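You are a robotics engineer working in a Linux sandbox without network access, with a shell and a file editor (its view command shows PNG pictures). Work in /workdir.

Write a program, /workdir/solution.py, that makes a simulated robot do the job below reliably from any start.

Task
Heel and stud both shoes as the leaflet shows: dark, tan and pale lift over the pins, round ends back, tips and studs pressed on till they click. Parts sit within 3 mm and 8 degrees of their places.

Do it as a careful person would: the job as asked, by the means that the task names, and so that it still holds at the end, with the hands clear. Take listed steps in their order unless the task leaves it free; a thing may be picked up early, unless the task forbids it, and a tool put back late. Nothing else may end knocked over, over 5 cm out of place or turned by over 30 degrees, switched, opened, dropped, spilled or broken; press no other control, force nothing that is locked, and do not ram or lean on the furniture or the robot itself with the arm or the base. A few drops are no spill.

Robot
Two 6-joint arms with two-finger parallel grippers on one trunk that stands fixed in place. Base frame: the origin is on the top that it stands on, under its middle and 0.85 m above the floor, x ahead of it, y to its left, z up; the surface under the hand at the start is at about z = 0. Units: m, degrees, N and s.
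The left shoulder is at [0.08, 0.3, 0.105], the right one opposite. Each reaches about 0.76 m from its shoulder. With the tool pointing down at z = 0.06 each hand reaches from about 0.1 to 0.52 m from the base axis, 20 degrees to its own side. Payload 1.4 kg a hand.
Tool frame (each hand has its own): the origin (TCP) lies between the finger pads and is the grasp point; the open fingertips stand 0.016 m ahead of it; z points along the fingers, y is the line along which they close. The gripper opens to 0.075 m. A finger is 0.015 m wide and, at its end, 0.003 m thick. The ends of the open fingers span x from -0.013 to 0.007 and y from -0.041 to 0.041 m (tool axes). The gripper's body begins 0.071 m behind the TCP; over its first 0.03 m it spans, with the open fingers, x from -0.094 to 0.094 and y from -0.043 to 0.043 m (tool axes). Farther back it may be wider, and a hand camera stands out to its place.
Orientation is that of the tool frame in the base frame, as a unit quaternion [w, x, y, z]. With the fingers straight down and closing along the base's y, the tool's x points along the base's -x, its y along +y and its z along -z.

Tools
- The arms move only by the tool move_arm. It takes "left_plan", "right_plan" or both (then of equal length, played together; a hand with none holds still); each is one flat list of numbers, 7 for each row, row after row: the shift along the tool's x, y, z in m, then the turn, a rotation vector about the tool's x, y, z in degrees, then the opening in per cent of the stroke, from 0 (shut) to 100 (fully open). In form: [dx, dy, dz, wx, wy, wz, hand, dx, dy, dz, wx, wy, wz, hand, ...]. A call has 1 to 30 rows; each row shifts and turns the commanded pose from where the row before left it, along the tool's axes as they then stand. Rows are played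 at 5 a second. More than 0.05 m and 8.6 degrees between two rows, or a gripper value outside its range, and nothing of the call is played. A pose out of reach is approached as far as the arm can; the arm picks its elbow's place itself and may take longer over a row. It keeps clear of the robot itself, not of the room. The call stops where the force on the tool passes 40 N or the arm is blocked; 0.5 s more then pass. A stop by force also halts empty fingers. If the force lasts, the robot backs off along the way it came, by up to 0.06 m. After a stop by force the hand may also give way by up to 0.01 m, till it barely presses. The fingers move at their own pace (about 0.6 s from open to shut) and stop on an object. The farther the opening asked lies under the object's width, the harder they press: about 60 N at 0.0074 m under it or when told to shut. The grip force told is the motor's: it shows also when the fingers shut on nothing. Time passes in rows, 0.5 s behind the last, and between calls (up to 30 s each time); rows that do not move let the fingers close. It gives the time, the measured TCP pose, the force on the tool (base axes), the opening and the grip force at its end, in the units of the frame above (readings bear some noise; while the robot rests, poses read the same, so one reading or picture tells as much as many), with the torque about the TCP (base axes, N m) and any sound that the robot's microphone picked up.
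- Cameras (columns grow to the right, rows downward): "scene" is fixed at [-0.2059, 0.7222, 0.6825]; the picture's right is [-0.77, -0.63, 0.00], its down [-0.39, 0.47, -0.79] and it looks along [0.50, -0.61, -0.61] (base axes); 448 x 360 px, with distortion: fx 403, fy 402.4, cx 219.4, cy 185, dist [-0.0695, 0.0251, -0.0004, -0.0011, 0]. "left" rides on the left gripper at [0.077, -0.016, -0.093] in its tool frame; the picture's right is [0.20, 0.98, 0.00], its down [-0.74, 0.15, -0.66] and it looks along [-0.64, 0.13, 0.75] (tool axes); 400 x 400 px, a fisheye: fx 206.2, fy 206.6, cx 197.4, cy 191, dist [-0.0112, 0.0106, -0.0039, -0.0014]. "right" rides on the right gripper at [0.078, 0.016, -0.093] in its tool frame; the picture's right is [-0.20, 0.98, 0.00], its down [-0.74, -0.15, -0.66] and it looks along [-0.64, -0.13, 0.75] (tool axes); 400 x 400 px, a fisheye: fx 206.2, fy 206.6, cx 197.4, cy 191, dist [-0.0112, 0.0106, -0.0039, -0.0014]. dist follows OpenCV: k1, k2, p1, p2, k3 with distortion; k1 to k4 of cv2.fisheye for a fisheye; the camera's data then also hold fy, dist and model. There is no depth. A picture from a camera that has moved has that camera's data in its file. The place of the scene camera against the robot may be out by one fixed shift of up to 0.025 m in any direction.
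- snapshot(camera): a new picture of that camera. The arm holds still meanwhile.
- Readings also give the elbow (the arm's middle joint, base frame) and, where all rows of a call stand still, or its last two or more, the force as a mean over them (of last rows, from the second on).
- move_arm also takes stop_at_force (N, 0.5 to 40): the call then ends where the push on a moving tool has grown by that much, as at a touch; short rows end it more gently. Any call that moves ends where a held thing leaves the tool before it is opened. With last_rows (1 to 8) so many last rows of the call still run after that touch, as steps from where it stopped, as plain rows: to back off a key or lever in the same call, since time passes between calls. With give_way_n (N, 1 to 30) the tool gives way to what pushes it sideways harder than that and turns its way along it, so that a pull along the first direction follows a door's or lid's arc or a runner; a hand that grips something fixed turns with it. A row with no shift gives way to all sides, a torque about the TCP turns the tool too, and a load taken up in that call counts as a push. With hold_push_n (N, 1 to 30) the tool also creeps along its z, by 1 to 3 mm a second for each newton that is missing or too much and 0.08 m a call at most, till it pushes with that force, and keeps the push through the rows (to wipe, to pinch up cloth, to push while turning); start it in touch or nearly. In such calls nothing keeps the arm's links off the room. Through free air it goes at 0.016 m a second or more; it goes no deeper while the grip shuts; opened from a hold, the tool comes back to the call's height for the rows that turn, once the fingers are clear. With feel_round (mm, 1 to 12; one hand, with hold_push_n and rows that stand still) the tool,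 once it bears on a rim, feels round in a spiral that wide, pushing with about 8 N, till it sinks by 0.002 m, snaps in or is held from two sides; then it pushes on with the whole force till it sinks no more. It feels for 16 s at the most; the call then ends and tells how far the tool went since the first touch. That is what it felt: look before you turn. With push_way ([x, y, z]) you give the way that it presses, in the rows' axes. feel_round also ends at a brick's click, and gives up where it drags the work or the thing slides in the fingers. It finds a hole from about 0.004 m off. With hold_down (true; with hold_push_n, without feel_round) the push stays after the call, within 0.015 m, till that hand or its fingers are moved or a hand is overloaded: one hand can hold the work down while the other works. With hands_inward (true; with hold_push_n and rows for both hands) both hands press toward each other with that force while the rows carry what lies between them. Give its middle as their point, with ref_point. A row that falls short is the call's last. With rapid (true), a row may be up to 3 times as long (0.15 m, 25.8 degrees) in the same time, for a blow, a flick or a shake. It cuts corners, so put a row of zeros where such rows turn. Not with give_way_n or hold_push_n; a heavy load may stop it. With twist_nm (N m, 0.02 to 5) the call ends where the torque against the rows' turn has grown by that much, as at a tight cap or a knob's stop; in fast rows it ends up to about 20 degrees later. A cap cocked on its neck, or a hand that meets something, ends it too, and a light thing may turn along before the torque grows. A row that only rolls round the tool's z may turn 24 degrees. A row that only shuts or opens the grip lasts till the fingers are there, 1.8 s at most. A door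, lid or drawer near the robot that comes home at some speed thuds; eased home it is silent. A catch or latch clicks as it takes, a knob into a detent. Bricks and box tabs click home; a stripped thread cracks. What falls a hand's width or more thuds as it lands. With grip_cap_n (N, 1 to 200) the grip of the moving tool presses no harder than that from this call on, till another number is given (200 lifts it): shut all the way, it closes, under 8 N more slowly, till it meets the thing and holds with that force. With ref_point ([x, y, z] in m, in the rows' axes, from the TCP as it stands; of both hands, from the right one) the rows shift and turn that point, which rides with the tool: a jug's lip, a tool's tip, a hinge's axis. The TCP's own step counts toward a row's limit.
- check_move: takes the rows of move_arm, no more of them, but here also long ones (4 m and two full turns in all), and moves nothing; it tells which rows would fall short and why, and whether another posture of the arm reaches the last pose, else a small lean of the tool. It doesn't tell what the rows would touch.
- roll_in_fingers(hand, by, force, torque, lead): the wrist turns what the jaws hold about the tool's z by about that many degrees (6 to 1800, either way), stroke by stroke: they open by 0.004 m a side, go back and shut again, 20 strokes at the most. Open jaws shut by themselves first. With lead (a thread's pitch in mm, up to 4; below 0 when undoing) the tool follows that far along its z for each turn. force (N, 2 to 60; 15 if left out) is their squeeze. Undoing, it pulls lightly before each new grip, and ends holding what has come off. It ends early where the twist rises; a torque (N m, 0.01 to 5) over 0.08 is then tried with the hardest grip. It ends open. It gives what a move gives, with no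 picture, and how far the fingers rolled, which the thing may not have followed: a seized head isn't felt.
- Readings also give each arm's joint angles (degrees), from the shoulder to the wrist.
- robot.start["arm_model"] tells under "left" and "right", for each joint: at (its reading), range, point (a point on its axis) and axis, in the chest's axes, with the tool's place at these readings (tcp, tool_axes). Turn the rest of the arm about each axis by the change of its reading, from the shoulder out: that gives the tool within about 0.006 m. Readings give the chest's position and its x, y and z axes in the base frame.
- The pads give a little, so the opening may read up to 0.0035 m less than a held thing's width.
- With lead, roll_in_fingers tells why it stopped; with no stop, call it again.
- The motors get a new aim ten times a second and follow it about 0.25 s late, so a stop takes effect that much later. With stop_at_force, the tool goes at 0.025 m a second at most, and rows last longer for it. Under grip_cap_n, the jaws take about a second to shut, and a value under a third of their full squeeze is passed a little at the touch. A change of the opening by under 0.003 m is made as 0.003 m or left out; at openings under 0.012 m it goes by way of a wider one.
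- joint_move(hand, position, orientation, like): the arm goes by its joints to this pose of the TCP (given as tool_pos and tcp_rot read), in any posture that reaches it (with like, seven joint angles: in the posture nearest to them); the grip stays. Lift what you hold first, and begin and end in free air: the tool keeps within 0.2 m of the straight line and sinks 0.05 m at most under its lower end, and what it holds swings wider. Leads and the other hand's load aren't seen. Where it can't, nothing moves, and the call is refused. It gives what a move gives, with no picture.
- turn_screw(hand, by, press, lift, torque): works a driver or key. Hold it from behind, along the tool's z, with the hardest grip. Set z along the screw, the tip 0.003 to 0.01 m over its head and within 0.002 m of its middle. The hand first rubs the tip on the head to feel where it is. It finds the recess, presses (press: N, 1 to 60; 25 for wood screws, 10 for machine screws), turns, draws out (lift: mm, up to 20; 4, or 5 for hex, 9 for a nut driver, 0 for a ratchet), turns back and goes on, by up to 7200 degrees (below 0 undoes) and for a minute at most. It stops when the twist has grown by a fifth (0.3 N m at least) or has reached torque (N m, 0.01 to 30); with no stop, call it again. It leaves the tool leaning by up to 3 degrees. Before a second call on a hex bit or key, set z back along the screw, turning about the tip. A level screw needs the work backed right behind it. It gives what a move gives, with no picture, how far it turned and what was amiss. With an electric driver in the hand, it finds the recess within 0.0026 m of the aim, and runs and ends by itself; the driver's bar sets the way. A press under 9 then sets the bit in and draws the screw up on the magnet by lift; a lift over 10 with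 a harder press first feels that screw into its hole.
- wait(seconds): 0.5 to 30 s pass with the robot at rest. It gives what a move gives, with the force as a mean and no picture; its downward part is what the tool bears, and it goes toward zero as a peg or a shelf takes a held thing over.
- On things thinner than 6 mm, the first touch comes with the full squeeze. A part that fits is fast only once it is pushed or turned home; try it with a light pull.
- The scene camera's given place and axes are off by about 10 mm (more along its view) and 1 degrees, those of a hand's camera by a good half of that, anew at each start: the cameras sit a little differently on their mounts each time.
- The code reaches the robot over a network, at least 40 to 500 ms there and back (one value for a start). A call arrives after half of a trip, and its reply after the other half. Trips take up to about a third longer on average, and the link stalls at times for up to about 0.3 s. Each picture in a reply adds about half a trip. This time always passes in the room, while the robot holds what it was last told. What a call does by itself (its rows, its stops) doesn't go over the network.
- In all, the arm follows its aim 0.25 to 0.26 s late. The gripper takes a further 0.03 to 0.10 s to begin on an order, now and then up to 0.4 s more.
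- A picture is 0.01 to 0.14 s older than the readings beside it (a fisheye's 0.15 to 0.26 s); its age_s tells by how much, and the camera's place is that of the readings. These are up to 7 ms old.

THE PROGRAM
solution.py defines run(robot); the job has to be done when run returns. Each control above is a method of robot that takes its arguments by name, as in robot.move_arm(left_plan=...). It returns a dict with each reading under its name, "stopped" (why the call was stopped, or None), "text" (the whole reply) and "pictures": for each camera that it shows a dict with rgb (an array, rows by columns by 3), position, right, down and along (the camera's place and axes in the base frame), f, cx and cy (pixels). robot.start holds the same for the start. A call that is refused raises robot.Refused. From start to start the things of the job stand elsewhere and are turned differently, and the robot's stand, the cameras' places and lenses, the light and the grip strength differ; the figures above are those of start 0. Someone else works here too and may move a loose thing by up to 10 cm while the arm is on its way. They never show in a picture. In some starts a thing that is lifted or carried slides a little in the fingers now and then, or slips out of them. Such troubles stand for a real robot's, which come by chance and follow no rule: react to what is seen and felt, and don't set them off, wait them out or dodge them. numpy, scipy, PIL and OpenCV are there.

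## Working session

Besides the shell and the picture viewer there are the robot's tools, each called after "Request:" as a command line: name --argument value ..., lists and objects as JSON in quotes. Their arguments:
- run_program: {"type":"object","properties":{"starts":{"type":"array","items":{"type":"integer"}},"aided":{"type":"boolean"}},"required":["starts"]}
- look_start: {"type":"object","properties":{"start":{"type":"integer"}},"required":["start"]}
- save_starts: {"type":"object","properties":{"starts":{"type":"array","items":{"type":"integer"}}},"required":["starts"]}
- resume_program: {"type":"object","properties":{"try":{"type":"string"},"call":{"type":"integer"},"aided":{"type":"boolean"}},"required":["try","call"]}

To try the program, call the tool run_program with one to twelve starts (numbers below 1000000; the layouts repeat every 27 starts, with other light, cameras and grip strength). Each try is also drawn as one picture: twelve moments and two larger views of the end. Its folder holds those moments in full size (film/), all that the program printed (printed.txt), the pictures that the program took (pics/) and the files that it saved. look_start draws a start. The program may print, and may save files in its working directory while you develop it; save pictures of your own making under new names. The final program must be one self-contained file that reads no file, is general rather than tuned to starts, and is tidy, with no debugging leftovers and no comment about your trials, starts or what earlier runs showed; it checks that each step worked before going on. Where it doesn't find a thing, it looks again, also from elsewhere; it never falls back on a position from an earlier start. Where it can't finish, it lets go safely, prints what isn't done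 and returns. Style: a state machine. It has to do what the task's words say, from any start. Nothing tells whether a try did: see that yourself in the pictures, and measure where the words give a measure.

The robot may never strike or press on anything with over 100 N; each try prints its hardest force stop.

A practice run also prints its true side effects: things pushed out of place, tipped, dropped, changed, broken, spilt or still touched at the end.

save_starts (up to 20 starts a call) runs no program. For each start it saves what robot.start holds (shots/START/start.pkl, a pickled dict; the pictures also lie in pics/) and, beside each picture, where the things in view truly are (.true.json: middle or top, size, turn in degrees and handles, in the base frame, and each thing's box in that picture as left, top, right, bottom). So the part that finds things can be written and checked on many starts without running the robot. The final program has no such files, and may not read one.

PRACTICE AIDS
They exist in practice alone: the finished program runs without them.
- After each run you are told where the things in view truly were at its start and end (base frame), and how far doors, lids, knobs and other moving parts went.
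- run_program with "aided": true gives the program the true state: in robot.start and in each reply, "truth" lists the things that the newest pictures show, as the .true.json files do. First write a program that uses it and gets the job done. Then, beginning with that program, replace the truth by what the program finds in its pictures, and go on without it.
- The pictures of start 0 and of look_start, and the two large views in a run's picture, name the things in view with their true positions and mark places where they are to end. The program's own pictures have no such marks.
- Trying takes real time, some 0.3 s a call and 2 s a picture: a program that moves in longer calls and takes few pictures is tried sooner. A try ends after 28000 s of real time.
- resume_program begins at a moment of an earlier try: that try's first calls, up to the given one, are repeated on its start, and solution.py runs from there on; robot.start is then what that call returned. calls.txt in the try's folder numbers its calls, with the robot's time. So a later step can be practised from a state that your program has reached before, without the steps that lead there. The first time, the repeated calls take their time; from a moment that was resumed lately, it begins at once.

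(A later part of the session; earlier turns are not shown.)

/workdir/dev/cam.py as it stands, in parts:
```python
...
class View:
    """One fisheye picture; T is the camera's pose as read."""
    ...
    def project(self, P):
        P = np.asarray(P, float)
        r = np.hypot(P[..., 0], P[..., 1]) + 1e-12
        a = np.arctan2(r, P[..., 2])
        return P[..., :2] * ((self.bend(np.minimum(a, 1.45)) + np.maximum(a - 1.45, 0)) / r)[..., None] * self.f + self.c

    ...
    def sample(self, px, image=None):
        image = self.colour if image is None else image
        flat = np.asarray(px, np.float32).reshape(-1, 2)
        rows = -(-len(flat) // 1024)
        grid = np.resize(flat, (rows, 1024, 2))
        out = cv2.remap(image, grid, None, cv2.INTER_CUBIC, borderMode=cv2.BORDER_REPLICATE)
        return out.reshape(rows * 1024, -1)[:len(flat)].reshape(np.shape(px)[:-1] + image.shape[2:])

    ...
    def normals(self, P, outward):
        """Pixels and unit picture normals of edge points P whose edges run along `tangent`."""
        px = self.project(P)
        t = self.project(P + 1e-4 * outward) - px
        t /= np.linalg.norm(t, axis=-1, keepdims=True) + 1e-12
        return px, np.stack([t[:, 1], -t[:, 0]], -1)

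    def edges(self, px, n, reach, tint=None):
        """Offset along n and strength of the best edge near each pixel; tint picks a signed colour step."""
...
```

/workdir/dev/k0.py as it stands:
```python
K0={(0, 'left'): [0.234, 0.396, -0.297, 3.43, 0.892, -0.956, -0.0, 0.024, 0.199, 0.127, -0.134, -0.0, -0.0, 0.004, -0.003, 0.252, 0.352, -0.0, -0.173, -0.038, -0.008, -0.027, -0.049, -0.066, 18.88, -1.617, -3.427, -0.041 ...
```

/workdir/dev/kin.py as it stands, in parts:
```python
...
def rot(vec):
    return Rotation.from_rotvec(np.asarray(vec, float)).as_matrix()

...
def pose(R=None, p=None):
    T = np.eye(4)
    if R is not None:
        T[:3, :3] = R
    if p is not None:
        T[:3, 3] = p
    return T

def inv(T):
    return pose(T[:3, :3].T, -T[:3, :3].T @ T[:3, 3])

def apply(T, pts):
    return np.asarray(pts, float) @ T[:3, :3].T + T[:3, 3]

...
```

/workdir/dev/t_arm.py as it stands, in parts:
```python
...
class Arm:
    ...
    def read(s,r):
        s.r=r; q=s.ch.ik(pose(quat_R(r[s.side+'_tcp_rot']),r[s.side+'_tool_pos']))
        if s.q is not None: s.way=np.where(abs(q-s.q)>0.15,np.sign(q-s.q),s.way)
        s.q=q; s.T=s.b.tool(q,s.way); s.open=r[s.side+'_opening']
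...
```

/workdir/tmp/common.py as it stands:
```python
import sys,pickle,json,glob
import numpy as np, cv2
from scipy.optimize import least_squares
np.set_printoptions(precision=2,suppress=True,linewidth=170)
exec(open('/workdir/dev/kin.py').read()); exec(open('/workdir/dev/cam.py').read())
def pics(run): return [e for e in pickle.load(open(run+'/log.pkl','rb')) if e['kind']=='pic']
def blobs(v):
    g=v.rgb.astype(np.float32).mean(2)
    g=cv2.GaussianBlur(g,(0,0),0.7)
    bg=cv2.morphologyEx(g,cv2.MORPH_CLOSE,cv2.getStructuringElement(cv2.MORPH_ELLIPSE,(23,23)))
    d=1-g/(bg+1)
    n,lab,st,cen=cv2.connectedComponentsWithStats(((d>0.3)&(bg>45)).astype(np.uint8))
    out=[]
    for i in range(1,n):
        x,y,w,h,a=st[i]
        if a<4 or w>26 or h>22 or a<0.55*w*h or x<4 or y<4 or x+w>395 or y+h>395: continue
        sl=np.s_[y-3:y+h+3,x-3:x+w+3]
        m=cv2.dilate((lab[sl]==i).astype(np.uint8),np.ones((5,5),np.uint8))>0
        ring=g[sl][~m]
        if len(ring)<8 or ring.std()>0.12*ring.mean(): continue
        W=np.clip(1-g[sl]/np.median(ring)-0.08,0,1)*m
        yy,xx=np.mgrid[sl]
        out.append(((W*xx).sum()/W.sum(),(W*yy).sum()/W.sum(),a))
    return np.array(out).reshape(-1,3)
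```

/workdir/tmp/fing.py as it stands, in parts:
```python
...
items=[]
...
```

View /workdir/tmp/a.png

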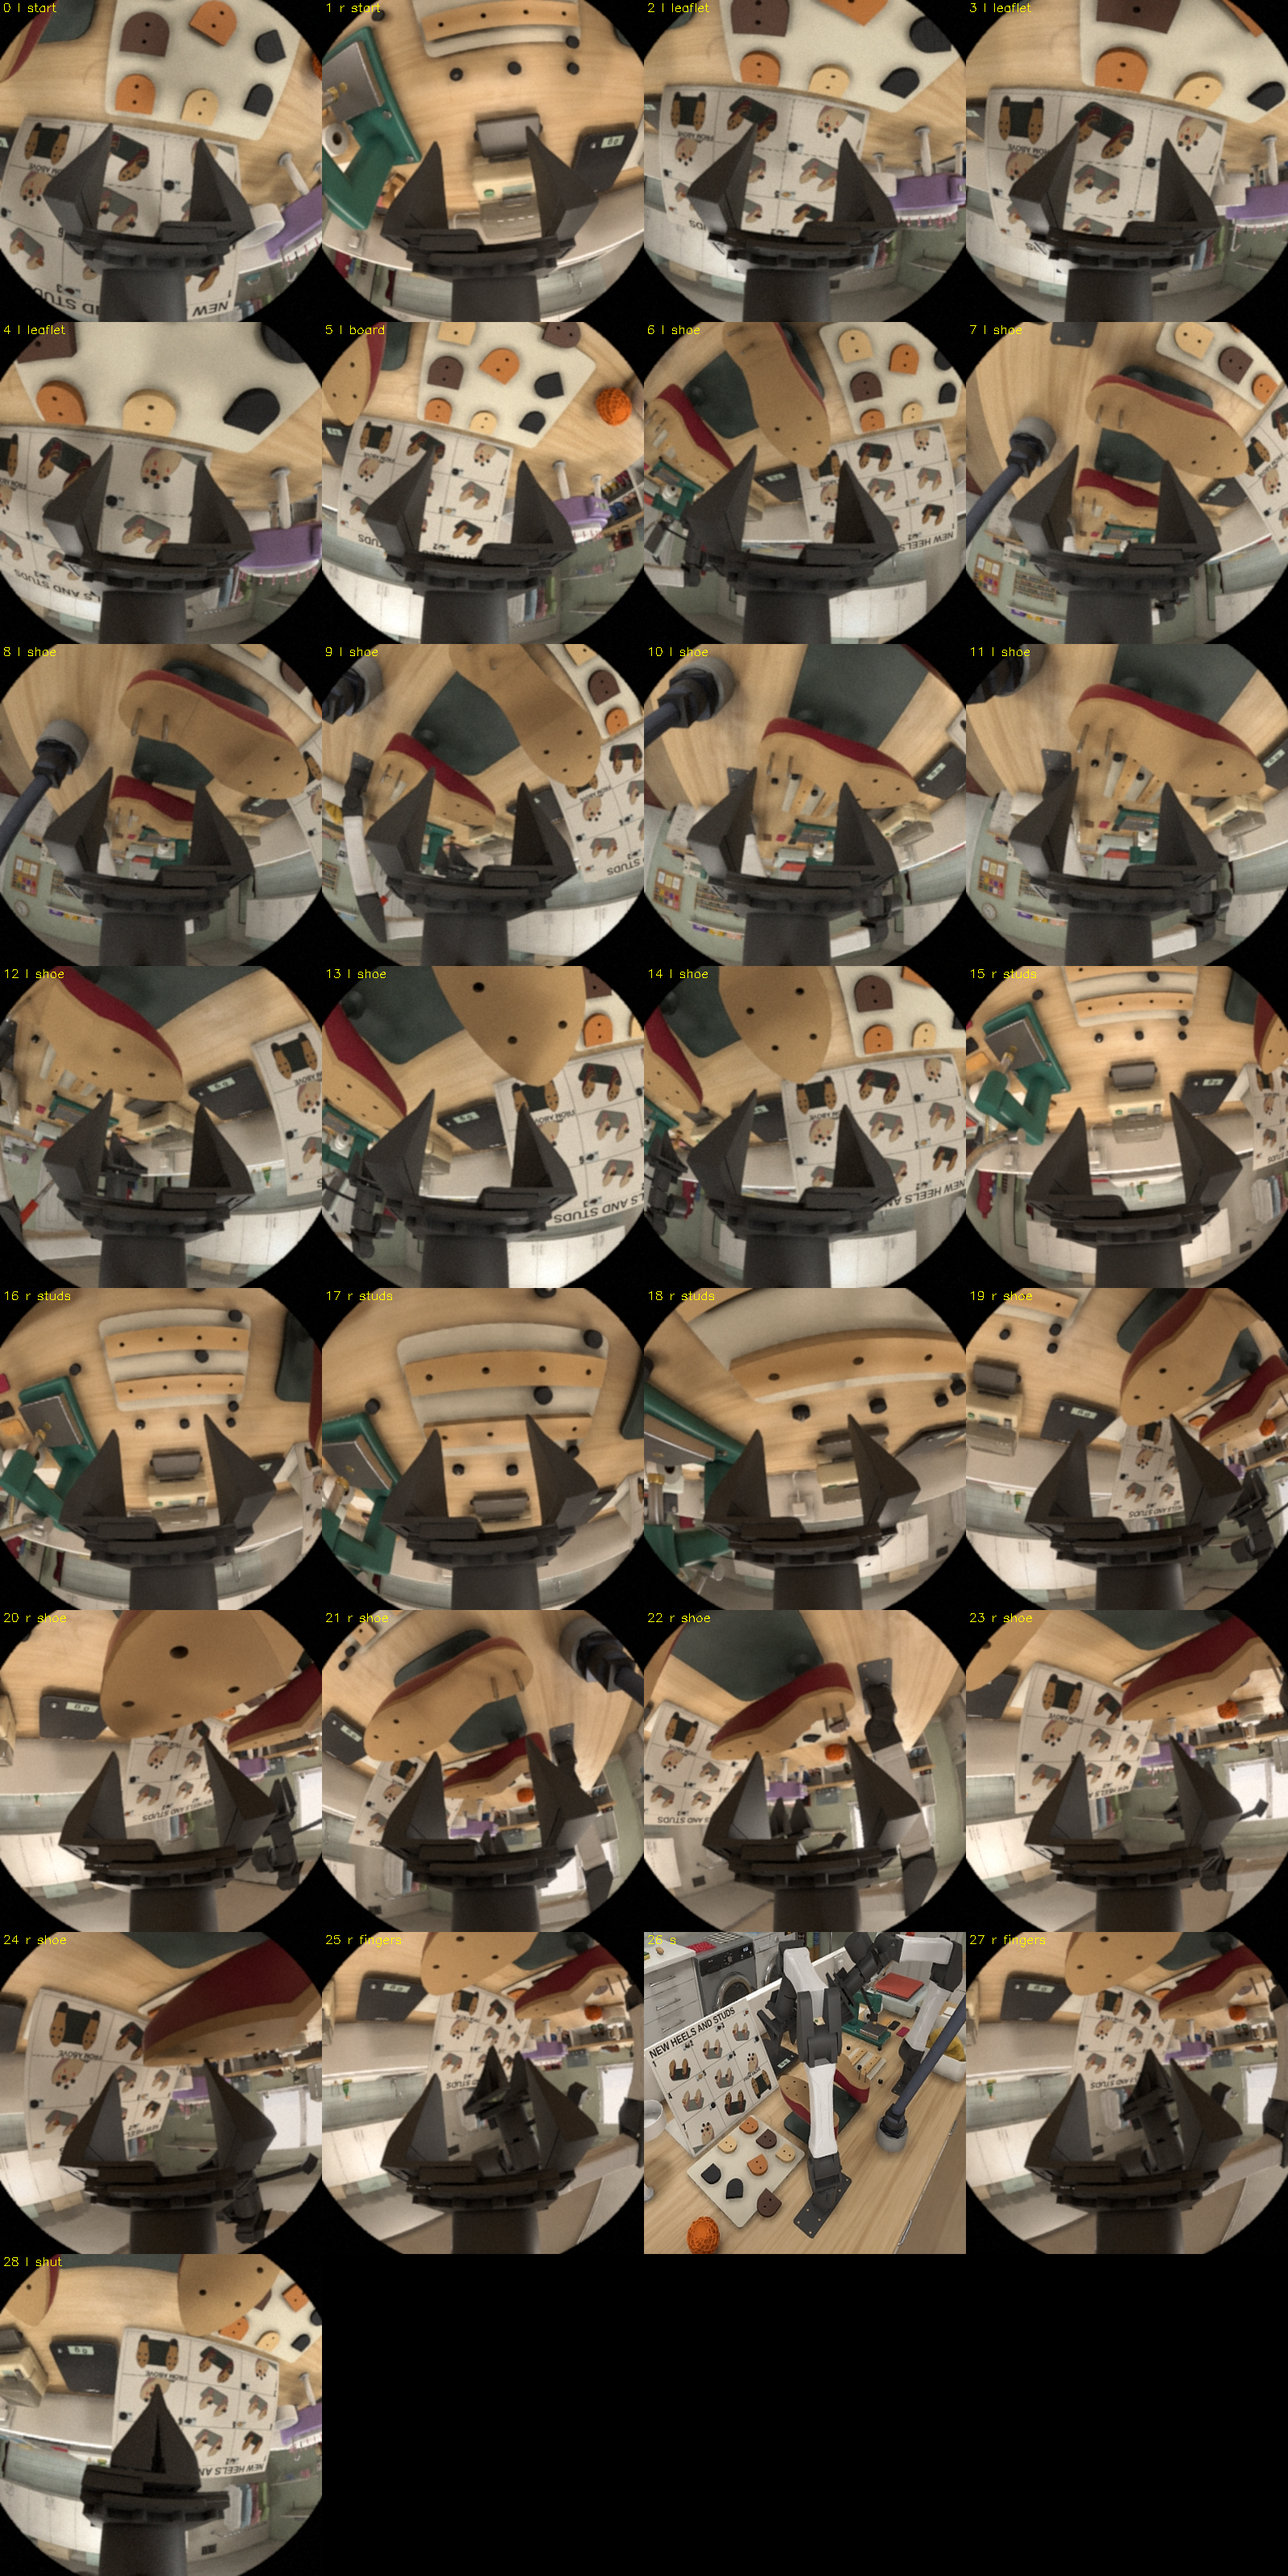

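```bash
cd /workdir && python3 - <<'E'
exec(open('tmp/common.py').read())
for r in ('006_start0','010_start0','011_start0','016_start0','017_start0'):
    P=pics('runs/'+r); print(r,[(i,e['side'][0],e['tag']) for i,e in enumerate(P)])
E
python3 - <<'E'
exec(open('/workdir/tmp/common.py').read())
P=pics('/workdir/runs/010_start0'); Q=pics('/workdir/runs/011_start0'); R=pics('/workdir/runs/017_start0')
sel=[P[i] for i in (0,1,2,3,4,5,6,7)]+R[:8]
ims=[]
for e in sel:
    im=np.ascontiguousarray(e['pic']['rgb'][:250,:,::-1]); cv2.putText(im,e['tag'],(3,14),0,.5,(0,255,255),1); ims.append(im)
while len(ims)%4: ims.append(ims[0]*0)
cv2.imwrite('/workdir/tmp/a.png',np.vstack([np.hstack(ims[i:i+4]) for i in range(0,len(ims),4)]))
E
```

```text
006_start0 [(0, 'l', 'start'), (1, 'r', 'start'), (2, 'l', 'board'), (3, 'l', 'board'), (4, 'l', 'board'), (5, 'l', 'board'), (6, 'l', 'board'), (7, 'l', 'board'), (8, 'l', 'board'), (9, 'l', 'board'), (10, 'l', 'board'), (11, 'l', 'board'), (12, 'l', 'board'), (13, 'l', 'board'), (14, 'l', 'board'), (15, 'l', 'board'), (16, 'l', 'board'), (17, 'l', 'board'), (18, 'l', 'shoe'), (19, 'l', 'shoe'), (20, 'l', 'shoe'), (21, 'l', 'shoe'), (22, 'l', 'shoe'), (23, 'l', 'shoe'), (24, 'l', 'shoe'), (25, 'l', 'shoe'), (26, 'l', 'shoe'), (27, 'l', 'shoe'), (28, 'l', 'shoe'), (29, 'l', 'shoe'), (30, 'l', 'shoe'), (31, 'l', 'shoe'), (32, 'l', 'shoe'), (33, 'l', 'shoe'), (34, 'l', 'shoe'), (35, 'l', 'shoe'), (36, 'l', 'shoe'), (37, 'l', 'shoe'), (38, 'l', 'shoe'), (39, 'l', 'shoe'), (40, 'l', 'shoe'), (41, 'l', 'shoe'), (42, 'l', 'shoe'), (43, 'l', 'shoe'), (44, 'r', 'rack'), (45, 'r', 'rack'), (46, 'r', 'rack'), (47, 'r', 'rack'), (48, 'r', 'rack'), (49, 'r', 'rack'), (50, 'r', 'rack'), (51, 'r', 'rack'), (52, 'r', 'rack'), (53, 'r', 'rack'), (54, 'r',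 'rack'), (55, 'r', 'rack'), (56, 'r', 'rack'), (57, 'r', 'rack'), (58, 'r', 'rack'), (59, 'r', 'rack'), (60, 'r', 'shoe'), (61, 'r', 'shoe'), (62, 'r', 'shoe'), (63, 'r', 'shoe'), (64, 'r', 'shoe'), (65, 'r', 'shoe'), (66, 'r', 'shoe'), (67, 'r', 'shoe'), (68, 'r', 'shoe'), (69, 'r', 'shoe'), (70, 'r', 'shoe'), (71, 'r', 'shoe'), (72, 'r', 'shoe'), (73, 'r', 'shoe'), (74, 'r', 'shoe'), (75, 'r', 'shoe'), (76, 'r', 'shoe'), (77, 'r', 'shoe'), (78, 'r', 'shoe'), (79, 'r', 'shoe')]
010_start0 [(0, 'l', 'grasp'), (1, 'l', 'shut'), (2, 'l', 'hover'), (3, 'l', 'in'), (4, 'l', 'seat'), (5, 'l', 'clear'), (6, 'l', 'grasp'), (7, 'l', 'shut'), (8, 'l', 'hover'), (9, 'l', 'in'), (10, 'l', 'seat'), (11, 'l', 'clear'), (12, 'l', 'grasp'), (13, 'l', 'shut'), (14, 'l', 'hover'), (15, 'l', 'in'), (16, 'l', 'seat'), (17, 'l', 'clear')]
011_start0 [(0, 'l', 'grasp'), (1, 'l', 'shut'), (2, 'l', 'hover'), (3, 'l', 'in'), (4, 'l', 'seat'), (5, 'l', 'clear'), (6, 'r', 'grasp'), (7, 'r', 'shut'), (8, 'r', 'hover'), (9, 'r', 'in'), (10, 'r', 'seat'), (11, 'r', 'clear'), (12, 'r', 'grasp'), (13, 'r', 'shut'), (14, 'r', 'hover'), (15, 'r', 'in'), (16, 'r', 'seat'), (17, 'r', 'clear'), (18, 'r', 'grasp'), (19, 'r', 'shut'), (20, 'r', 'hover'), (21, 'r', 'in'), (22, 'r', 'seat'), (23, 'r', 'clear')]
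016_start0 [(0, 'r', 'grasp'), (1, 'r', 'held'), (2, 'r', 'hover'), (3, 'r', 'hover')]
017_start0 [(0, 'l', 'tip'), (1, 'r', 'grasp'), (2, 'r', 'hover'), (3, 'r', 'upright'), (4, 'r', 'hover'), (5, 'r', 'upright')]
```

View /workdir/tmp/a.png

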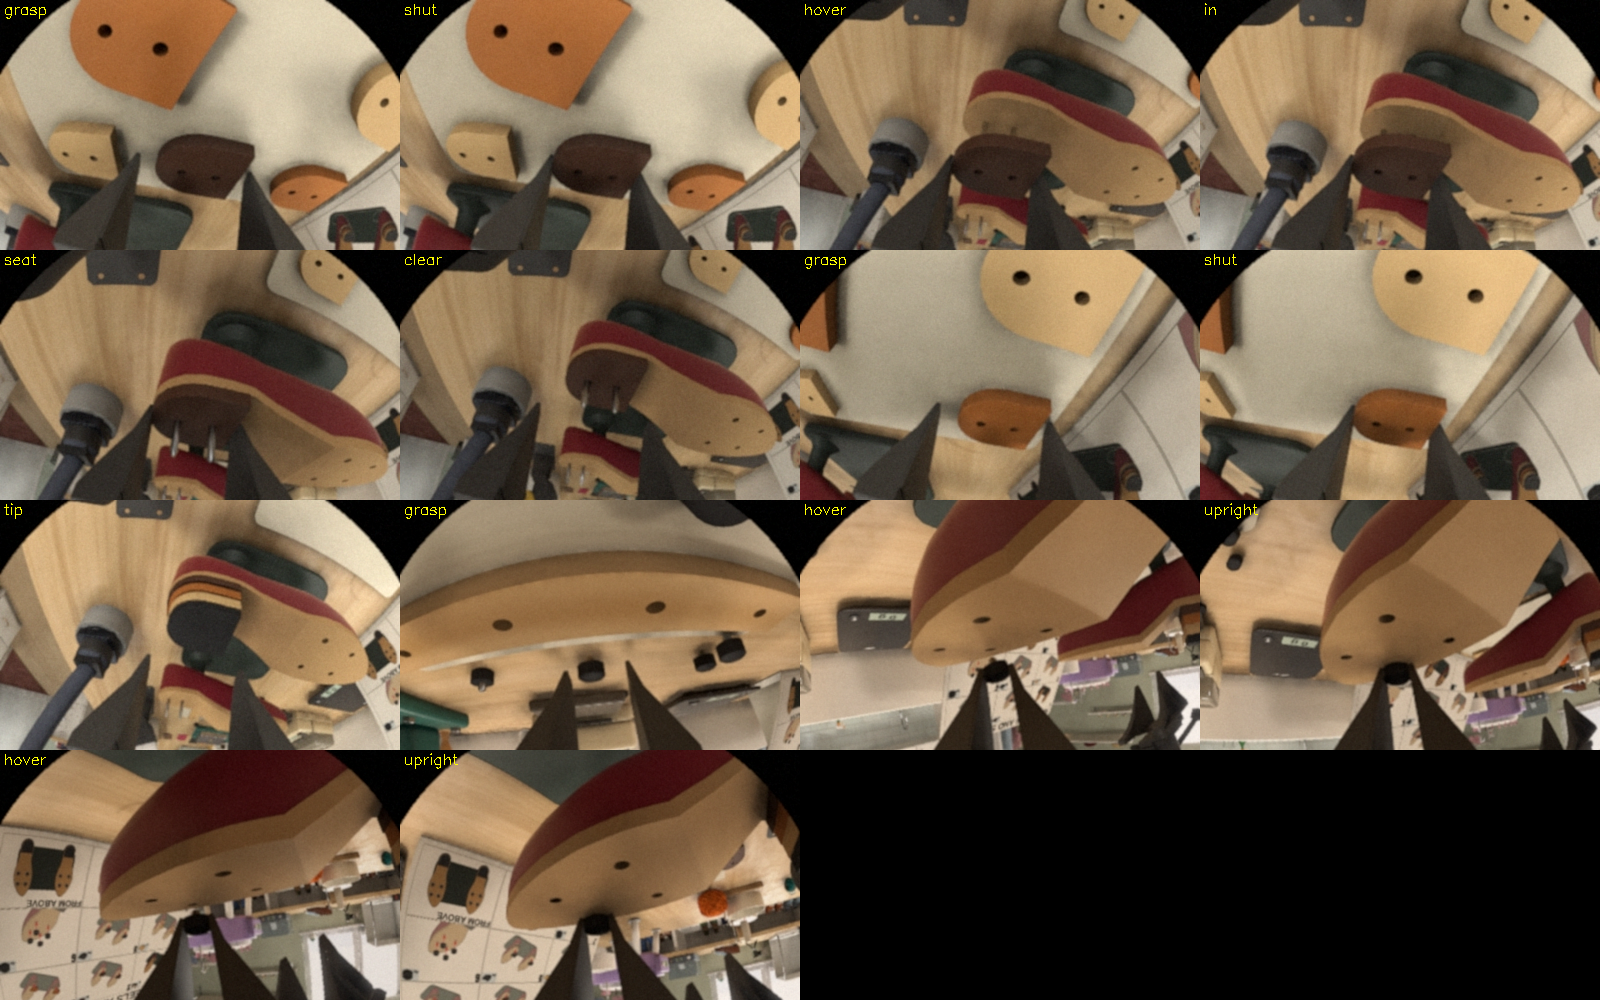

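```bash
cd /workdir && python3 - <<'E'
import json,glob,collections,pickle,numpy as np
S=collections.defaultdict(list)
for s in range(27):
    for c in ('scene','left','right'):
        for x in json.load(open(f'shots/{s}/pics/000_{c}.true.json'))['things']:
            if 'size' in x and x.get('tilt') in (0,None): S[x['name']].append(tuple(x['size']))
for k,v in S.items(): print(k,collections.Counter(v).most_common(5))
print(json.load(open('shots/0/pics/000_right.true.json'))['things'][:2])
d=pickle.load(open('tmp/pnp_0.pkl','rb')); print(type(d), len(d)); 
print(list(d.items())[:1] if isinstance(d,dict) else d[:1])
E
cat tmp/k0.py; sed -n 1,60p tmp/ba2.py; cat runs/017_start0/printed.txt | tail -70 | head -50; ls runs/017_start0
```

```text
shoe jack [((0.281, 0.235, 0.14), 81)]
tan heel lift [((0.054, 0.055, 0.01), 159)]
pale heel lift [((0.05, 0.053, 0.01), 153)]
dark heel lift [((0.058, 0.057, 0.01), 132)]
rubber heel tip [((0.047, 0.052, 0.009), 159)]
sole stud [((0.018, 0.018, 0.016), 429)]
shoe leaflet [((0.4, 0.193, 0.265), 6)]
heel board [((0.28, 0.25, 0.008), 3)]
[{'name': 'shoe jack', 'centre': [0.235, 0.058, 0.07], 'size': [0.281, 0.235, 0.14], 'yaw': -90.0, 'tilt': 0, 'foot_top_z': [0.0, 0.14], 'box': [332, -13, 410, 77]}, {'name': 'dark heel lift', 'centre': [0.171, 0.415, 0.01], 'size': [0.058, 0.057, 0.01], 'yaw': -176.0, 'tilt': 11, 'foot_top_z': [0.0, 0.021]}]
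<class 'dict'> 70
[(0, {'T': array([[-0.18544907,  0.78334953,  0.59327241,  0.3263969 ],
       [ 0.98199997,  0.12571552,  0.14096693,  0.27961542],
       [ 0.03584283,  0.60873568, -0.79256304,  0.23741583],
       [ 0.        ,  0.        ,  0.        ,  1.        ]]), 'X': array([[0.38433581, 0.36365183, 0.018     ],
       [0.40740867, 0.36365183, 0.018     ],
       [0.29987462, 0.26821982, 0.018     ],
       [0.32294748, 0.26821982, 0.018     ],
       [0.38412726, 0.26821562, 0.018     ],
       [0.40720012, 0.26821562, 0.018     ]]), 'px': array([[253.54780312, 122.78790487],
       [247.81868215, 140.50371444],
       [182.8415425 ,  30.17301669],
       [178.78861333,  51.34756202],
       [169.55317443, 106.95680292],
       [166.74721353, 126.48939086]]), 'e': {'kind': 'pic', 'tag': 'start', 'side': 'left', 'pic': {'position': array([0.321 , 0.2804, 0.2239]), 'right': array([-0.2028,  0.9792, -0.0067]), 'down': array([0.7422, 0.1581, 0.6513]), 'along': array([ 0.6388,  0.1271, -0.7588]), 'f': 206.2, 'cx': 197.4, 'cy': 191.0, 'fy': 206.6, 'dist': array([-0.0112,  0.0106, -0.0039, -0.0014]), 'model': 'fisheye', 'age_s': 0.229, 'rgb': array([[[0, 0, 0],
        [0, 0, 0],
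        [0, 0, 0],
        ...,
        [0, 0, 0],
        [1, 3, 1],
        [2, 5, 3]],

       [[0, 0, 2],
        [0, 0, 0],
        [0, 0, 0],
        ...,
        [0, 1, 0],
        [0, 0, 0],
        [0, 0, 0]],

       [[0, 1, 0],
        [0, 0, 0],
        [0, 0, 0],
        ...,
        [0, 0, 0],
        [0, 0, 0],
        [0, 1, 0]],

       ...,

       [[0, 0, 0],
        [0, 0, 0],
        [0, 0, 0],
        ...,
        [0, 0, 2],
        [0, 0, 0],
        [0, 0, 0]],

       [[0, 0, 0],
        [0, 0, 0],
        [0, 0, 0],
        ...,
        [4, 3, 3],
        [0, 0, 0],
        [0, 0, 0]],

       [[2, 1, 2],
        [0, 0, 0],
        [4, 1, 4],
        ...,
        [2, 3, 2],
        [0, 0, 0],
        [1, 2, 1]]], shape=(400, 400, 3), dtype=uint8)}, 'T': array([[-9.99982000e-01, -2.39994000e-05, -5.99985000e-03,
         3.97900000e-01],
       [ 2.39994000e-05,  9.99968001e-01, -7.99980000e-03,
         2.95300000e-01],
       [ 5.99985000e-03, -7.99980000e-03, -9.99950001e-01,
         1.29600000e-01],
       [ 0.00000000e+00,  0.00000000e+00,  0.00000000e+00,
         1.00000000e+00]]), 'q': array([ 0.5, 25.2, 72.8, 82.4, 89.5,  0.5]), 'open': 0.0749, 'truth': None, 'mv': None}, 'ids': array([16, 17, 18, 19, 20, 21])})]
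exec(open('tmp/common.py').read()); exec(open('dev/body.py').read())
src=open('tmp/fing.py').read()
exec(src[src.index('ZB='):src.index('items=[]')])
S=np.r_[-38.32,-29.63,-21.53,-12.28,-3.32,18.96,14.83,10.67,6.70,4.91,3.25,1.06,4.74]
out={}
for st in (0,13):
  D=pickle.load(open(f'tmp/pnp_{st}.pkl','rb')); st0=pickle.load(open(f'shots/{st}/start.pkl','rb'))
  for side in('left','right'):
    E=[d for d in D.values() if d['e']['side']==side]; b=Body(side); ch=b.chain
    for d in E:
        d['v']=View(d['e']['pic']); d['q']=ch.ik(d['v'].T@inv(b.mount0)); d['g']=b.weight(d['q'])
        mv=d['e']['mv']; d['dir']=np.sign(ch.ik(mv['cmd'])-ch.ik(mv['prev']['cmd'])) if mv and mv['prev'] else np.zeros(6)
    sg=np.r_[1,1,1,3,1,3, .01,.3,.3,.6,.3,.01, .01,.1,.1,.3,.3,.01, .2,.05,.05,.05,.1,.1, 15,15,15,1,1, .4,.4,.4,4,4,7]
    P,Tn=outline(S,74.9); V=[d['v'] for d in E[::4]]
    def cam(d,k): return b.stand(k)@ch.fk(d['q']+k[b.OFFSET]+k[b.SAG]*d['g']+k[b.SLACK]*np.tanh(d['g']/.15)+k[b.PLAY]*d['dir'])@b.mount(k)
    k=np.zeros(35); obs=[]
    def res(k):
        r=[(d['v'].project(apply(inv(cam(d,k)),d['X']))-d['px']).ravel()*2 for d in E]+[k/sg]
        for v,ob,n,ok in obs: r.append(((v.project(apply(inv(b.mount(k)),P))-ob)*n).sum(1)[ok]*1.0)
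        return np.concatenate(r)
    for it,reach in enumerate((0,5,3,2.5)):
        if reach:
            obs=[]
            for v in V:
                T=inv(b.mount(k)); px,n=v.normals(apply(T,P),Tn@T[:3,:3].T); t,w=v.edges(px,n,reach,np.ones(3)/3); obs.append((v,px+t[:,None]*n,n,w>15))
        k=least_squares(res,k,max_nfev=8,loss='soft_l1').x
        print(st,side,'mount',k[b.MOUNT],'shift',k[b.SHIFT],'tilt',k[b.TILT],'off',k[:6])
    out[st,side]=np.round(k,3).tolist()
open('dev/k0.py','w').write('K0='+repr(out)+'\n')
exec(open('tmp/common.py').read())
import warnings; warnings.simplefilter('ignore')
run,st=sys.argv[1],sys.argv[2]
P=pics(run)
truth=json.load(open(f'shots/{st}/pics/000_scene.true.json'))['things']
lifts=[t for t in truth if 'lift' in t['name'] and t['tilt']==0 and t['yaw']==-90]
NL=len(lifts)
def marks(s):
    x1,x2,w1,w2,z1,z2,sep,jy,half,rx,ry,rz,rdx,rdy,skew=s[:15]
    M=[[x,jy+c*sep+sg*w,z] for c in(1,-1) for x,w,z in((x1,w1,z1),(x2,w2,z2)) for sg in(1,-1)]
    M+=[[rx+a*rdx,ry+b*rdy+a*skew,rz] for a in(0,1) for b in range(4)]
    for k,t in enumerate(lifts):
        for sg in (-1,1): M.append([s[15+2*k]+sg*half,s[16+2*k],0.018])
    return np.array(M)
s0=np.r_[.2613,.3034,.021,.018,.134,.134,.1,.058,.0114,.22,-.347,.014,.07,.05,0,np.ravel([[t['centre'][0]+{'d':.0028,'t':.0015,'p':0}[t['name'][0]],t['centre'][1]] for t in lifts])]
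NS=len(s0); M=marks(s0)
V=[View(e['pic']) for e in P]; B=[blobs(v)[:,:2] for v in V]; B=[b[np.isfinite(b).all(1)] for b in B]
CH={s:Chain(s) for s in('left','right')}
def model(e,v,k):
    ch=CH[e['side']]; q=ch.ik(e['T'])
    return ch.fk(q+k[:6])@inv(ch.fk(q))@v.T@pose(rot(np.radians(k[6:9])),k[9:12]/1000)
def assoc(i,T0,lim):
    v,b=V[i],B[i]; C=apply(inv(T0),M); best=None
    if len(b)<3: return None
    for j in range(len(M)):
        for r in v.rays(b):
            w=np.cross(unit(C[j]),r)
            if np.linalg.norm(w)>lim or C[j]@r<0: continue
            px=v.project(C@rot(w).T); D=np.linalg.norm(px[:,None]-b[None],axis=2)
            sc=np.clip(1-D.min(1)/8,0,1).sum()-np.linalg.norm(w)*3
            if best is None or sc>best[0]: best=(sc,w,D)
    if best is None: return None
    D=best[2]; x=np.r_[-best[1],0,0,0]
    for thr in (8,4,2):
        pr=[(j,D[j].argmin()) for j in range(len(M)) if D[j].min()<thr and D[:,D[j].argmin()].argmin()==j]
        if len(pr)<4: return None
        f=lambda x: np.r_[(v.project(apply(inv(T0@pose(rot(x[:3]),x[3:])),M[[a for a,_ in pr]]))-b[[c for _,c in pr]]).ravel()*2,x[:3]/0.03,x[3:]/0.005]
        x=least_squares(f,x,loss='soft_l1').x
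        px=v.project(apply(inv(T0@pose(rot(x[:3]),x[3:])),M)); D=np.linalg.norm(px[:,None]-b[None],axis=2)
    return np.array([a for a,_ in pr]),b[[c for _,c in pr]],T0@pose(rot(x[:3]),x[3:])
K={'left':np.zeros(12),'right':np.zeros(12)}
for it,lim in enumerate((0.2,0.08,0.05)):
    A={i:assoc(i,model(P[i],V[i],K[P[i]['side']]),lim) for i in range(len(P))}; A={i:a for i,a in A.items() if a}
    def res(z,detail=False):
        M=marks(z[:NS]); k={'left':z[NS:NS+12],'right':z[NS+12:]}
        out=[(V[i].project(apply(inv(model(P[i],V[i],k[P[i]['side']])),M[a[0]]))-a[1]).ravel() for i,a in A.items()]
        if detail: return out
        return np.concatenate(out+[(z[:NS]-s0)/np.r_[[.005]*7,.0003,[.005]*7,[.0005]*(NS-15)]*5]+[kk/np.r_[[3]*6,[.6]*3,[5]*3] for kk in k.values()])
    z=least_squares(res,np.r_[s0,K['left'],K['right']],loss='cauchy',f_scale=2,x_scale='jac',max_nfev=25).x
    K={'left':z[NS:NS+12],'right':z[NS+12:]}; M=marks(z[:NS])
    r=res(z,True); print(len(A),'of',len(P),'median rms',np.median([np.sqrt((o**2).mean()) for o in r]))
print(z[:NS]*1000); print(K)
print(np.array([np.sqrt((o**2).mean()) for o in r]).round(1))
pickle.dump(dict(A=A,s=z[:NS],K=K,M=M),open(f'tmp/ba_{st}.pkl','wb'))
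(0, 2) (array([148., 160., 147.]), -90.0, 1) (array([147., 160., 144.]), -90.0, 1) (array([149., 159., 143.]), -89.0, 1) None
(0, -2) (array([148., 156., 147.]), -90.0, 1) (array([149., 158., 141.]), -90.0, 0) (array([149., 158., 141.]), -90.0, 1) None
(0, 0) (array([148., 158., 148.]), -90.0, 1) (array([149., 158., 141.]), -90.0, 0) (array([149., 158., 141.]), -90.0, 0) None
(3, 0) (array([152., 158., 148.]), -90.0, 1) (array([151., 159., 144.]), -90.0, 0) (array([149., 158., 142.]), -90.0, 1) None
6 (array([149., 158., 141.]), -90.0, 1) [1.3, 0.6, 5.0] None
12 (array([149., 158., 141.]), -90.0, 1) [-1.3, -2.2, 10.8] None
18 (array([149., 158., 140.]), -90.0, 1) [-1.4, -2.3, 17.1] snap
24 (array([149., 158., 140.]), -90.0, 0) [-1.2, -3.4, 22.6] None
0 (array([149., 158., 140.]), -90.0, 0) [-1.1, -1.5, -3.6] None
open (array([149., 158., 140.]), -90.0, 0) None
-0.024 0
    hover f 6.5 s 1.3 z 147 tilt 17 | read 4.8 0.7 2.2
    land f 7.9 s 1.2 z 143 tilt 17 | read 8.1 1.0 -1.9
    drag f 0.6 s 0.3 z 141 tilt 26 | read -2.1 0.3 -7.4
    upright f 1.1 s 0.2 z 139 tilt 9 | read -1.4 -0.8 -8.4
-0.024 1.5
    hover f 3.7 s 2.2 z 149 tilt 22 | read 3.4 1.3 2.2
    land f 4.5 s 2.9 z 143 tilt 22 | read 4.1 1.9 -2.9
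    drag f 0.2 s 0.3 z 141 tilt 23 | read -2.3 0.8 -6.5
    upright f 0.6 s 0.2 z 139 tilt 5 | read -1.1 -0.6 -8.1
-0.024 -1.5
    hover f 4.2 s -3.5 z 149 tilt 18 | read 4.1 -3.9 2.5
    land f 3.5 s -4.2 z 143 tilt 18 | read 4.1 -4.0 -3.7
    drag f -7.1 s -2.8 z 143 tilt 18 | read -7.9 -3.2 -5.1
    upright f -7.4 s -2.9 z 143 tilt 5 | read -8.3 -4.1 -5.0
-0.024 0
    hover f 4.5 s 0.7 z 151 tilt 18 | read 4.6 0.2 4.3
    land f 4.5 s 0.7 z 143 tilt 18 | read 5.1 0.1 -3.5
    drag f -0.3 s 0.3 z 141 tilt 19 | read -1.2 0.8 -7.3
    upright f 0.3 s 0.2 z 140 tilt 3 | read -0.8 -0.8 -8.2
-0.024 1.5
    hover f 3.6 s 1.5 z 150 tilt 16 | read 4.6 0.8 3.3
    land f 5.0 s 1.4 z 143 tilt 16 | read 5.4 0.8 -3.6
    drag f -0.5 s 0.3 z 140 tilt 18 | read -1.2 0.3 -8.0
    upright f 0.3 s 0.2 z 140 tilt 3 | read -1.2 -1.1 -8.5
-0.024 -1.5
    hover f 5.2 s -3.6 z 149 tilt 15 | read 6.2 -3.6 2.7
    land f 6.0 s -4.4 z 143 tilt 16 | read 6.3 -3.9 -3.6
    drag f -0.8 s -1.1 z 143 tilt 16 | read -1.7 -1.7 -5.8
    upright f 0.3 s 0.2 z 140 tilt 3 | read -1.4 -1.4 -7.9
0.176 0
    hover f 6.0 s 1.1 z 146 tilt 15 | read 4.6 -0.4 0.6
    land f 6.0 s 1.1 z 143 tilt 15 | read 6.9 0.7 -3.1
    drag f -0.1 s 0.2 z 141 tilt 16 | read -1.4 1.6 -7.4
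    upright f 0.2 s 0.2 z 140 tilt 2 | read -1.5 -0.1 -8.0
0.176 1.5
    hover f 2.7 s 2.9 z 147 tilt 14 | read 3.7 0.3 0.1
    land f 3.6 s 3.3 z 143 tilt 14 | read 3.8 1.6 -2.6
    drag f -0.1 s 0.2 z 141 tilt 16 | read -1.9 3.7 -7.7
    upright f 0.2 s 0.2 z 140 tilt 2 | read -1.9 2.0 -8.1
calls.txt
film
film.png
log.pkl
pics
printed.txt
solution.py
verbose.txt
```

```bash
cd /workdir && cat > tmp/seam.py <<'E'
exec(open('tmp/common.py').read())
from scipy.interpolate import interp1d
items=[]
for st in (0,13):
    D=pickle.load(open(f'tmp/pnp_{st}.pkl','rb'))
    for d in D.values():
        if d['e']['tag']=='shoe' and (d['ids']<8).sum()>=4:
            v=View(d['e']['pic']); T=d['T'].copy(); T[:3,3]*=1000
            X=d['X'][d['ids']<8]*1000; ids=d['ids'][d['ids']<8]
            items.append([v,T,ids,d['px'][d['ids']<8]])
print(len(items), np.round(X,2))
O=np.array([235.3,58,0])
H=np.array([[x,c*100+sg*w,135.] for c in(1,-1) for x,w in((25,21),(67,18)) for sg in(1,-1)])
th=np.linspace(0,np.pi/2,8)
half=np.vstack([np.c_[-87.5-30*np.cos(th),30*np.sin(th)],np.c_[np.arange(-80,112,8.),np.interp(np.arange(-80,112,8.),[-80,-55,-30,10,40,70,95,110],[30,29,28,38,40,36,26,14])],[[112,11],[116,6],[118,0]]])
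zz=np.interp(half[:,0],[-55,5],[99,129]); N=len(half)
t=np.gradient(half,axis=0); t[0]=[0,1]; t[-1]=[0,-1]; t/=np.linalg.norm(t,axis=1,keepdims=True); nrm=np.c_[-t[:,1],t[:,0]]
def nodes(p): return np.c_[half+nrm*p[:N,None],zz+p[N:2*N]]
def curve(p):
    n=nodes(p); out=[]
    for c in(1,-1):
        for sg in (1,-1):
            m=n*[1,sg,1]+[0,c*100,0]
            for u in (.25,.75): out.append((m[:-1]+(m[1:]-m[:-1])*u,(m[1:]-m[:-1])*sg))
    return np.vstack([a for a,_ in out]),np.vstack([b/np.linalg.norm(b,axis=1,keepdims=True) for _,b in out])
def cam(T,x): return inv(pose(rot(np.radians(x[:3]))@T[:3,:3],T[:3,3]-O+x[3:]))
p=np.zeros(2*N+1); xs=np.zeros((len(items),6))
from scipy.optimize._numdiff import approx_derivative
for reach in (9,7,5,4,3,2,2,2):
    M=len(p)+6*len(items); A=np.zeros((M,M)); g=np.zeros(M); allr=[]; grp=[]
    for i,(v,T,ids,hp) in enumerate(items):
        P,Tn=curve(p); Z=cam(T,xs[i]); eye=inv(Z)[:3,3]; out=np.c_[-Tn[:,1],Tn[:,0],0*Tn[:,0]]
        see=((eye-P)*out).sum(1)/np.linalg.norm(eye-P,axis=1)>0.25
        C=apply(Z,P); px,n=v.normals(C/1000,Tn@Z[:3,:3].T)
        upp=v.project(apply(Z,P+[0,0,1]))-px; n*=np.sign((upp*n).sum(1))[:,None]
        tt,w=v.edges(px,n,reach,[0,1,0]); ob=px+tt[:,None]*n
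        a=v.sample(ob-2.5*n); b=v.sample(ob+2*n); red=lambda c:(c[:,0]-c[:,1])/(c[:,0]+c[:,1]+10)
        ok=see&(w>15)&(red(a)>0.36)&(red(b)<0.3)&(b[:,1]>60)
        def f(z):
            Z=cam(T,z[-6:]); return np.r_[((v.project(apply(Z,curve(z[:-6])[0]))-ob)*n).sum(1)[ok]+z[2*N],2*(v.project(apply(Z,H[ids]))-hp).ravel()]
        z=np.r_[p,xs[i]]; r=f(z); J=approx_derivative(f,z,abs_step=1e-3,method='2-point'); W=1/(1+(r/(reach/5))**2)/.4**2
        idx=np.r_[np.arange(len(p)),len(p)+6*i+np.arange(6)]; A[np.ix_(idx,idx)]+=J.T@(J*W[:,None]); g[idx]+=J.T@(W*r); allr+=list(r[:ok.sum()]); grp+=list((np.arange(len(P))//(2*(N-1)))[ok])
    sg=np.r_[np.full(2*N,8.),.3,np.tile([.2,.2,.2,1,1,1],len(items))]; z=np.r_[p,xs.ravel()]
    D2=np.diff(np.eye(N),2,axis=0); R=np.diag(sg**-2.); R[:N,:N]+=D2.T@D2/1.5**2; R[N:2*N,N:2*N]+=D2.T@D2/1.5**2
    dz=-np.linalg.solve(A+R,g+R@z); p=p+dz[:len(p)]; xs+=dz[len(p):].reshape(-1,6); allr=np.array(allr); grp=np.array(grp)
    print(reach,len(allr),np.median(abs(allr)),[round(np.median(allr[grp==k]),2) for k in range(4)],p[-1])
print(np.round(nodes(p),1).tolist()); print(xs.mean(0),xs.std(0))
pickle.dump((nodes(p),[(it[0],cam(it[1],x)) for it,x in zip(items,xs)]),open('tmp/seam.pkl','wb')) if 0 else None
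ims=[]
for (v,T,ids,hp),x in list(zip(items,xs))[::9][:6]:
    im=cv2.resize(v.rgb[:220,:,::-1],None,fx=1.5,fy=1.5,interpolation=cv2.INTER_CUBIC)
    for q in v.project(apply(cam(T,x),curve(p)[0]))[::1]: cv2.circle(im,tuple((q*1.5+.25).round().astype(int).tolist()),0,(0,255,0))
    ims.append(im)
cv2.imwrite('tmp/a.png',np.vstack([np.hstack(ims[0:2]),np.hstack(ims[2:4]),np.hstack(ims[4:6])]))
E
time python3 tmp/seam.py
```

```text
74 [[260.22 136.98 135.14]
 [302.15 139.98 135.17]
 [260.22 -20.73 135.14]
 [260.22 -62.68 135.14]
 [302.15 -23.73 135.17]
 [302.15 -59.68 135.17]]
9 2522 1.0041370250283213 [np.float64(0.28), np.float64(0.4), np.float64(0.37), np.float64(0.49)] -1.6003164541854216
7 2622 0.14146806720712102 [np.float64(0.3), np.float64(0.0), np.float64(0.01), np.float64(-0.13)] -1.477599157826609
5 2718 0.12019057203059014 [np.float64(0.27), np.float64(0.0), np.float64(0.01), np.float64(-0.06)] -1.1179167918968058
4 2741 0.11231814081096081 [np.float64(0.26), np.float64(-0.0), np.float64(0.0), np.float64(-0.06)] -0.792593040632277
3 2713 0.0992401476993674 [np.float64(0.29), np.float64(0.01), np.float64(0.01), np.float64(0.04)] -0.5345950396551054
2 2683 0.0792786190107031 [np.float64(0.35), np.float64(0.0), np.float64(-0.0), np.float64(0.03)] -0.38223357462514523
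2 2664 0.07540754619125717 [np.float64(0.42), np.float64(0.01), np.float64(-0.01), np.float64(0.03)] -0.3394042640369912
2 2662 0.07535367814697322 [np.float64(0.44), np.float64(0.01), np.float64(-0.01), np.float64(0.01)] -0.32826377401872864
[[-117.6, 0.0, 98.2], [-116.1, 6.5, 97.8], [-113.2, 12.4, 97.5], [-109.5, 17.5, 97.1], [-104.7, 21.6, 97.2], [-99.6, 25.1, 97.3], [-93.7, 27.1, 97.4], [-87.4, 28.6, 97.4], [-80.0, 28.8, 97.5], [-72.0, 28.9, 97.4], [-64.0, 28.2, 97.4], [-56.1, 27.5, 97.3], [-48.1, 27.2, 101.2], [-40.1, 26.9, 106.2], [-32.0, 28.1, 110.8], [-24.0, 29.4, 115.6], [-16.0, 31.4, 120.1], [-8.1, 33.7, 125.1], [-0.0, 35.6, 127.6], [8.0, 37.7, 127.2], [15.9, 39.1, 127.1], [23.9, 40.2, 127.2], [31.9, 41.3, 127.3], [40.0, 41.3, 127.3], [48.3, 41.3, 127.3], [56.4, 40.7, 127.3], [64.5, 39.6, 127.2], [72.9, 38.3, 127.2], [81.5, 35.7, 127.2], [89.8, 33.1, 127.2], [98.6, 29.4, 127.2], [107.8, 23.1, 126.6], [116.0, 14.7, 126.7], [120.2, 8.3, 127.0], [122.0, 0.0, 127.3]]
[ 0.02 -0.   -0.02  0.28  0.28 -0.45] [0.08 0.08 0.07 0.42 0.8  0.58]
real	0m11.246s
user	0m12.158s
sys	0m0.376s
```

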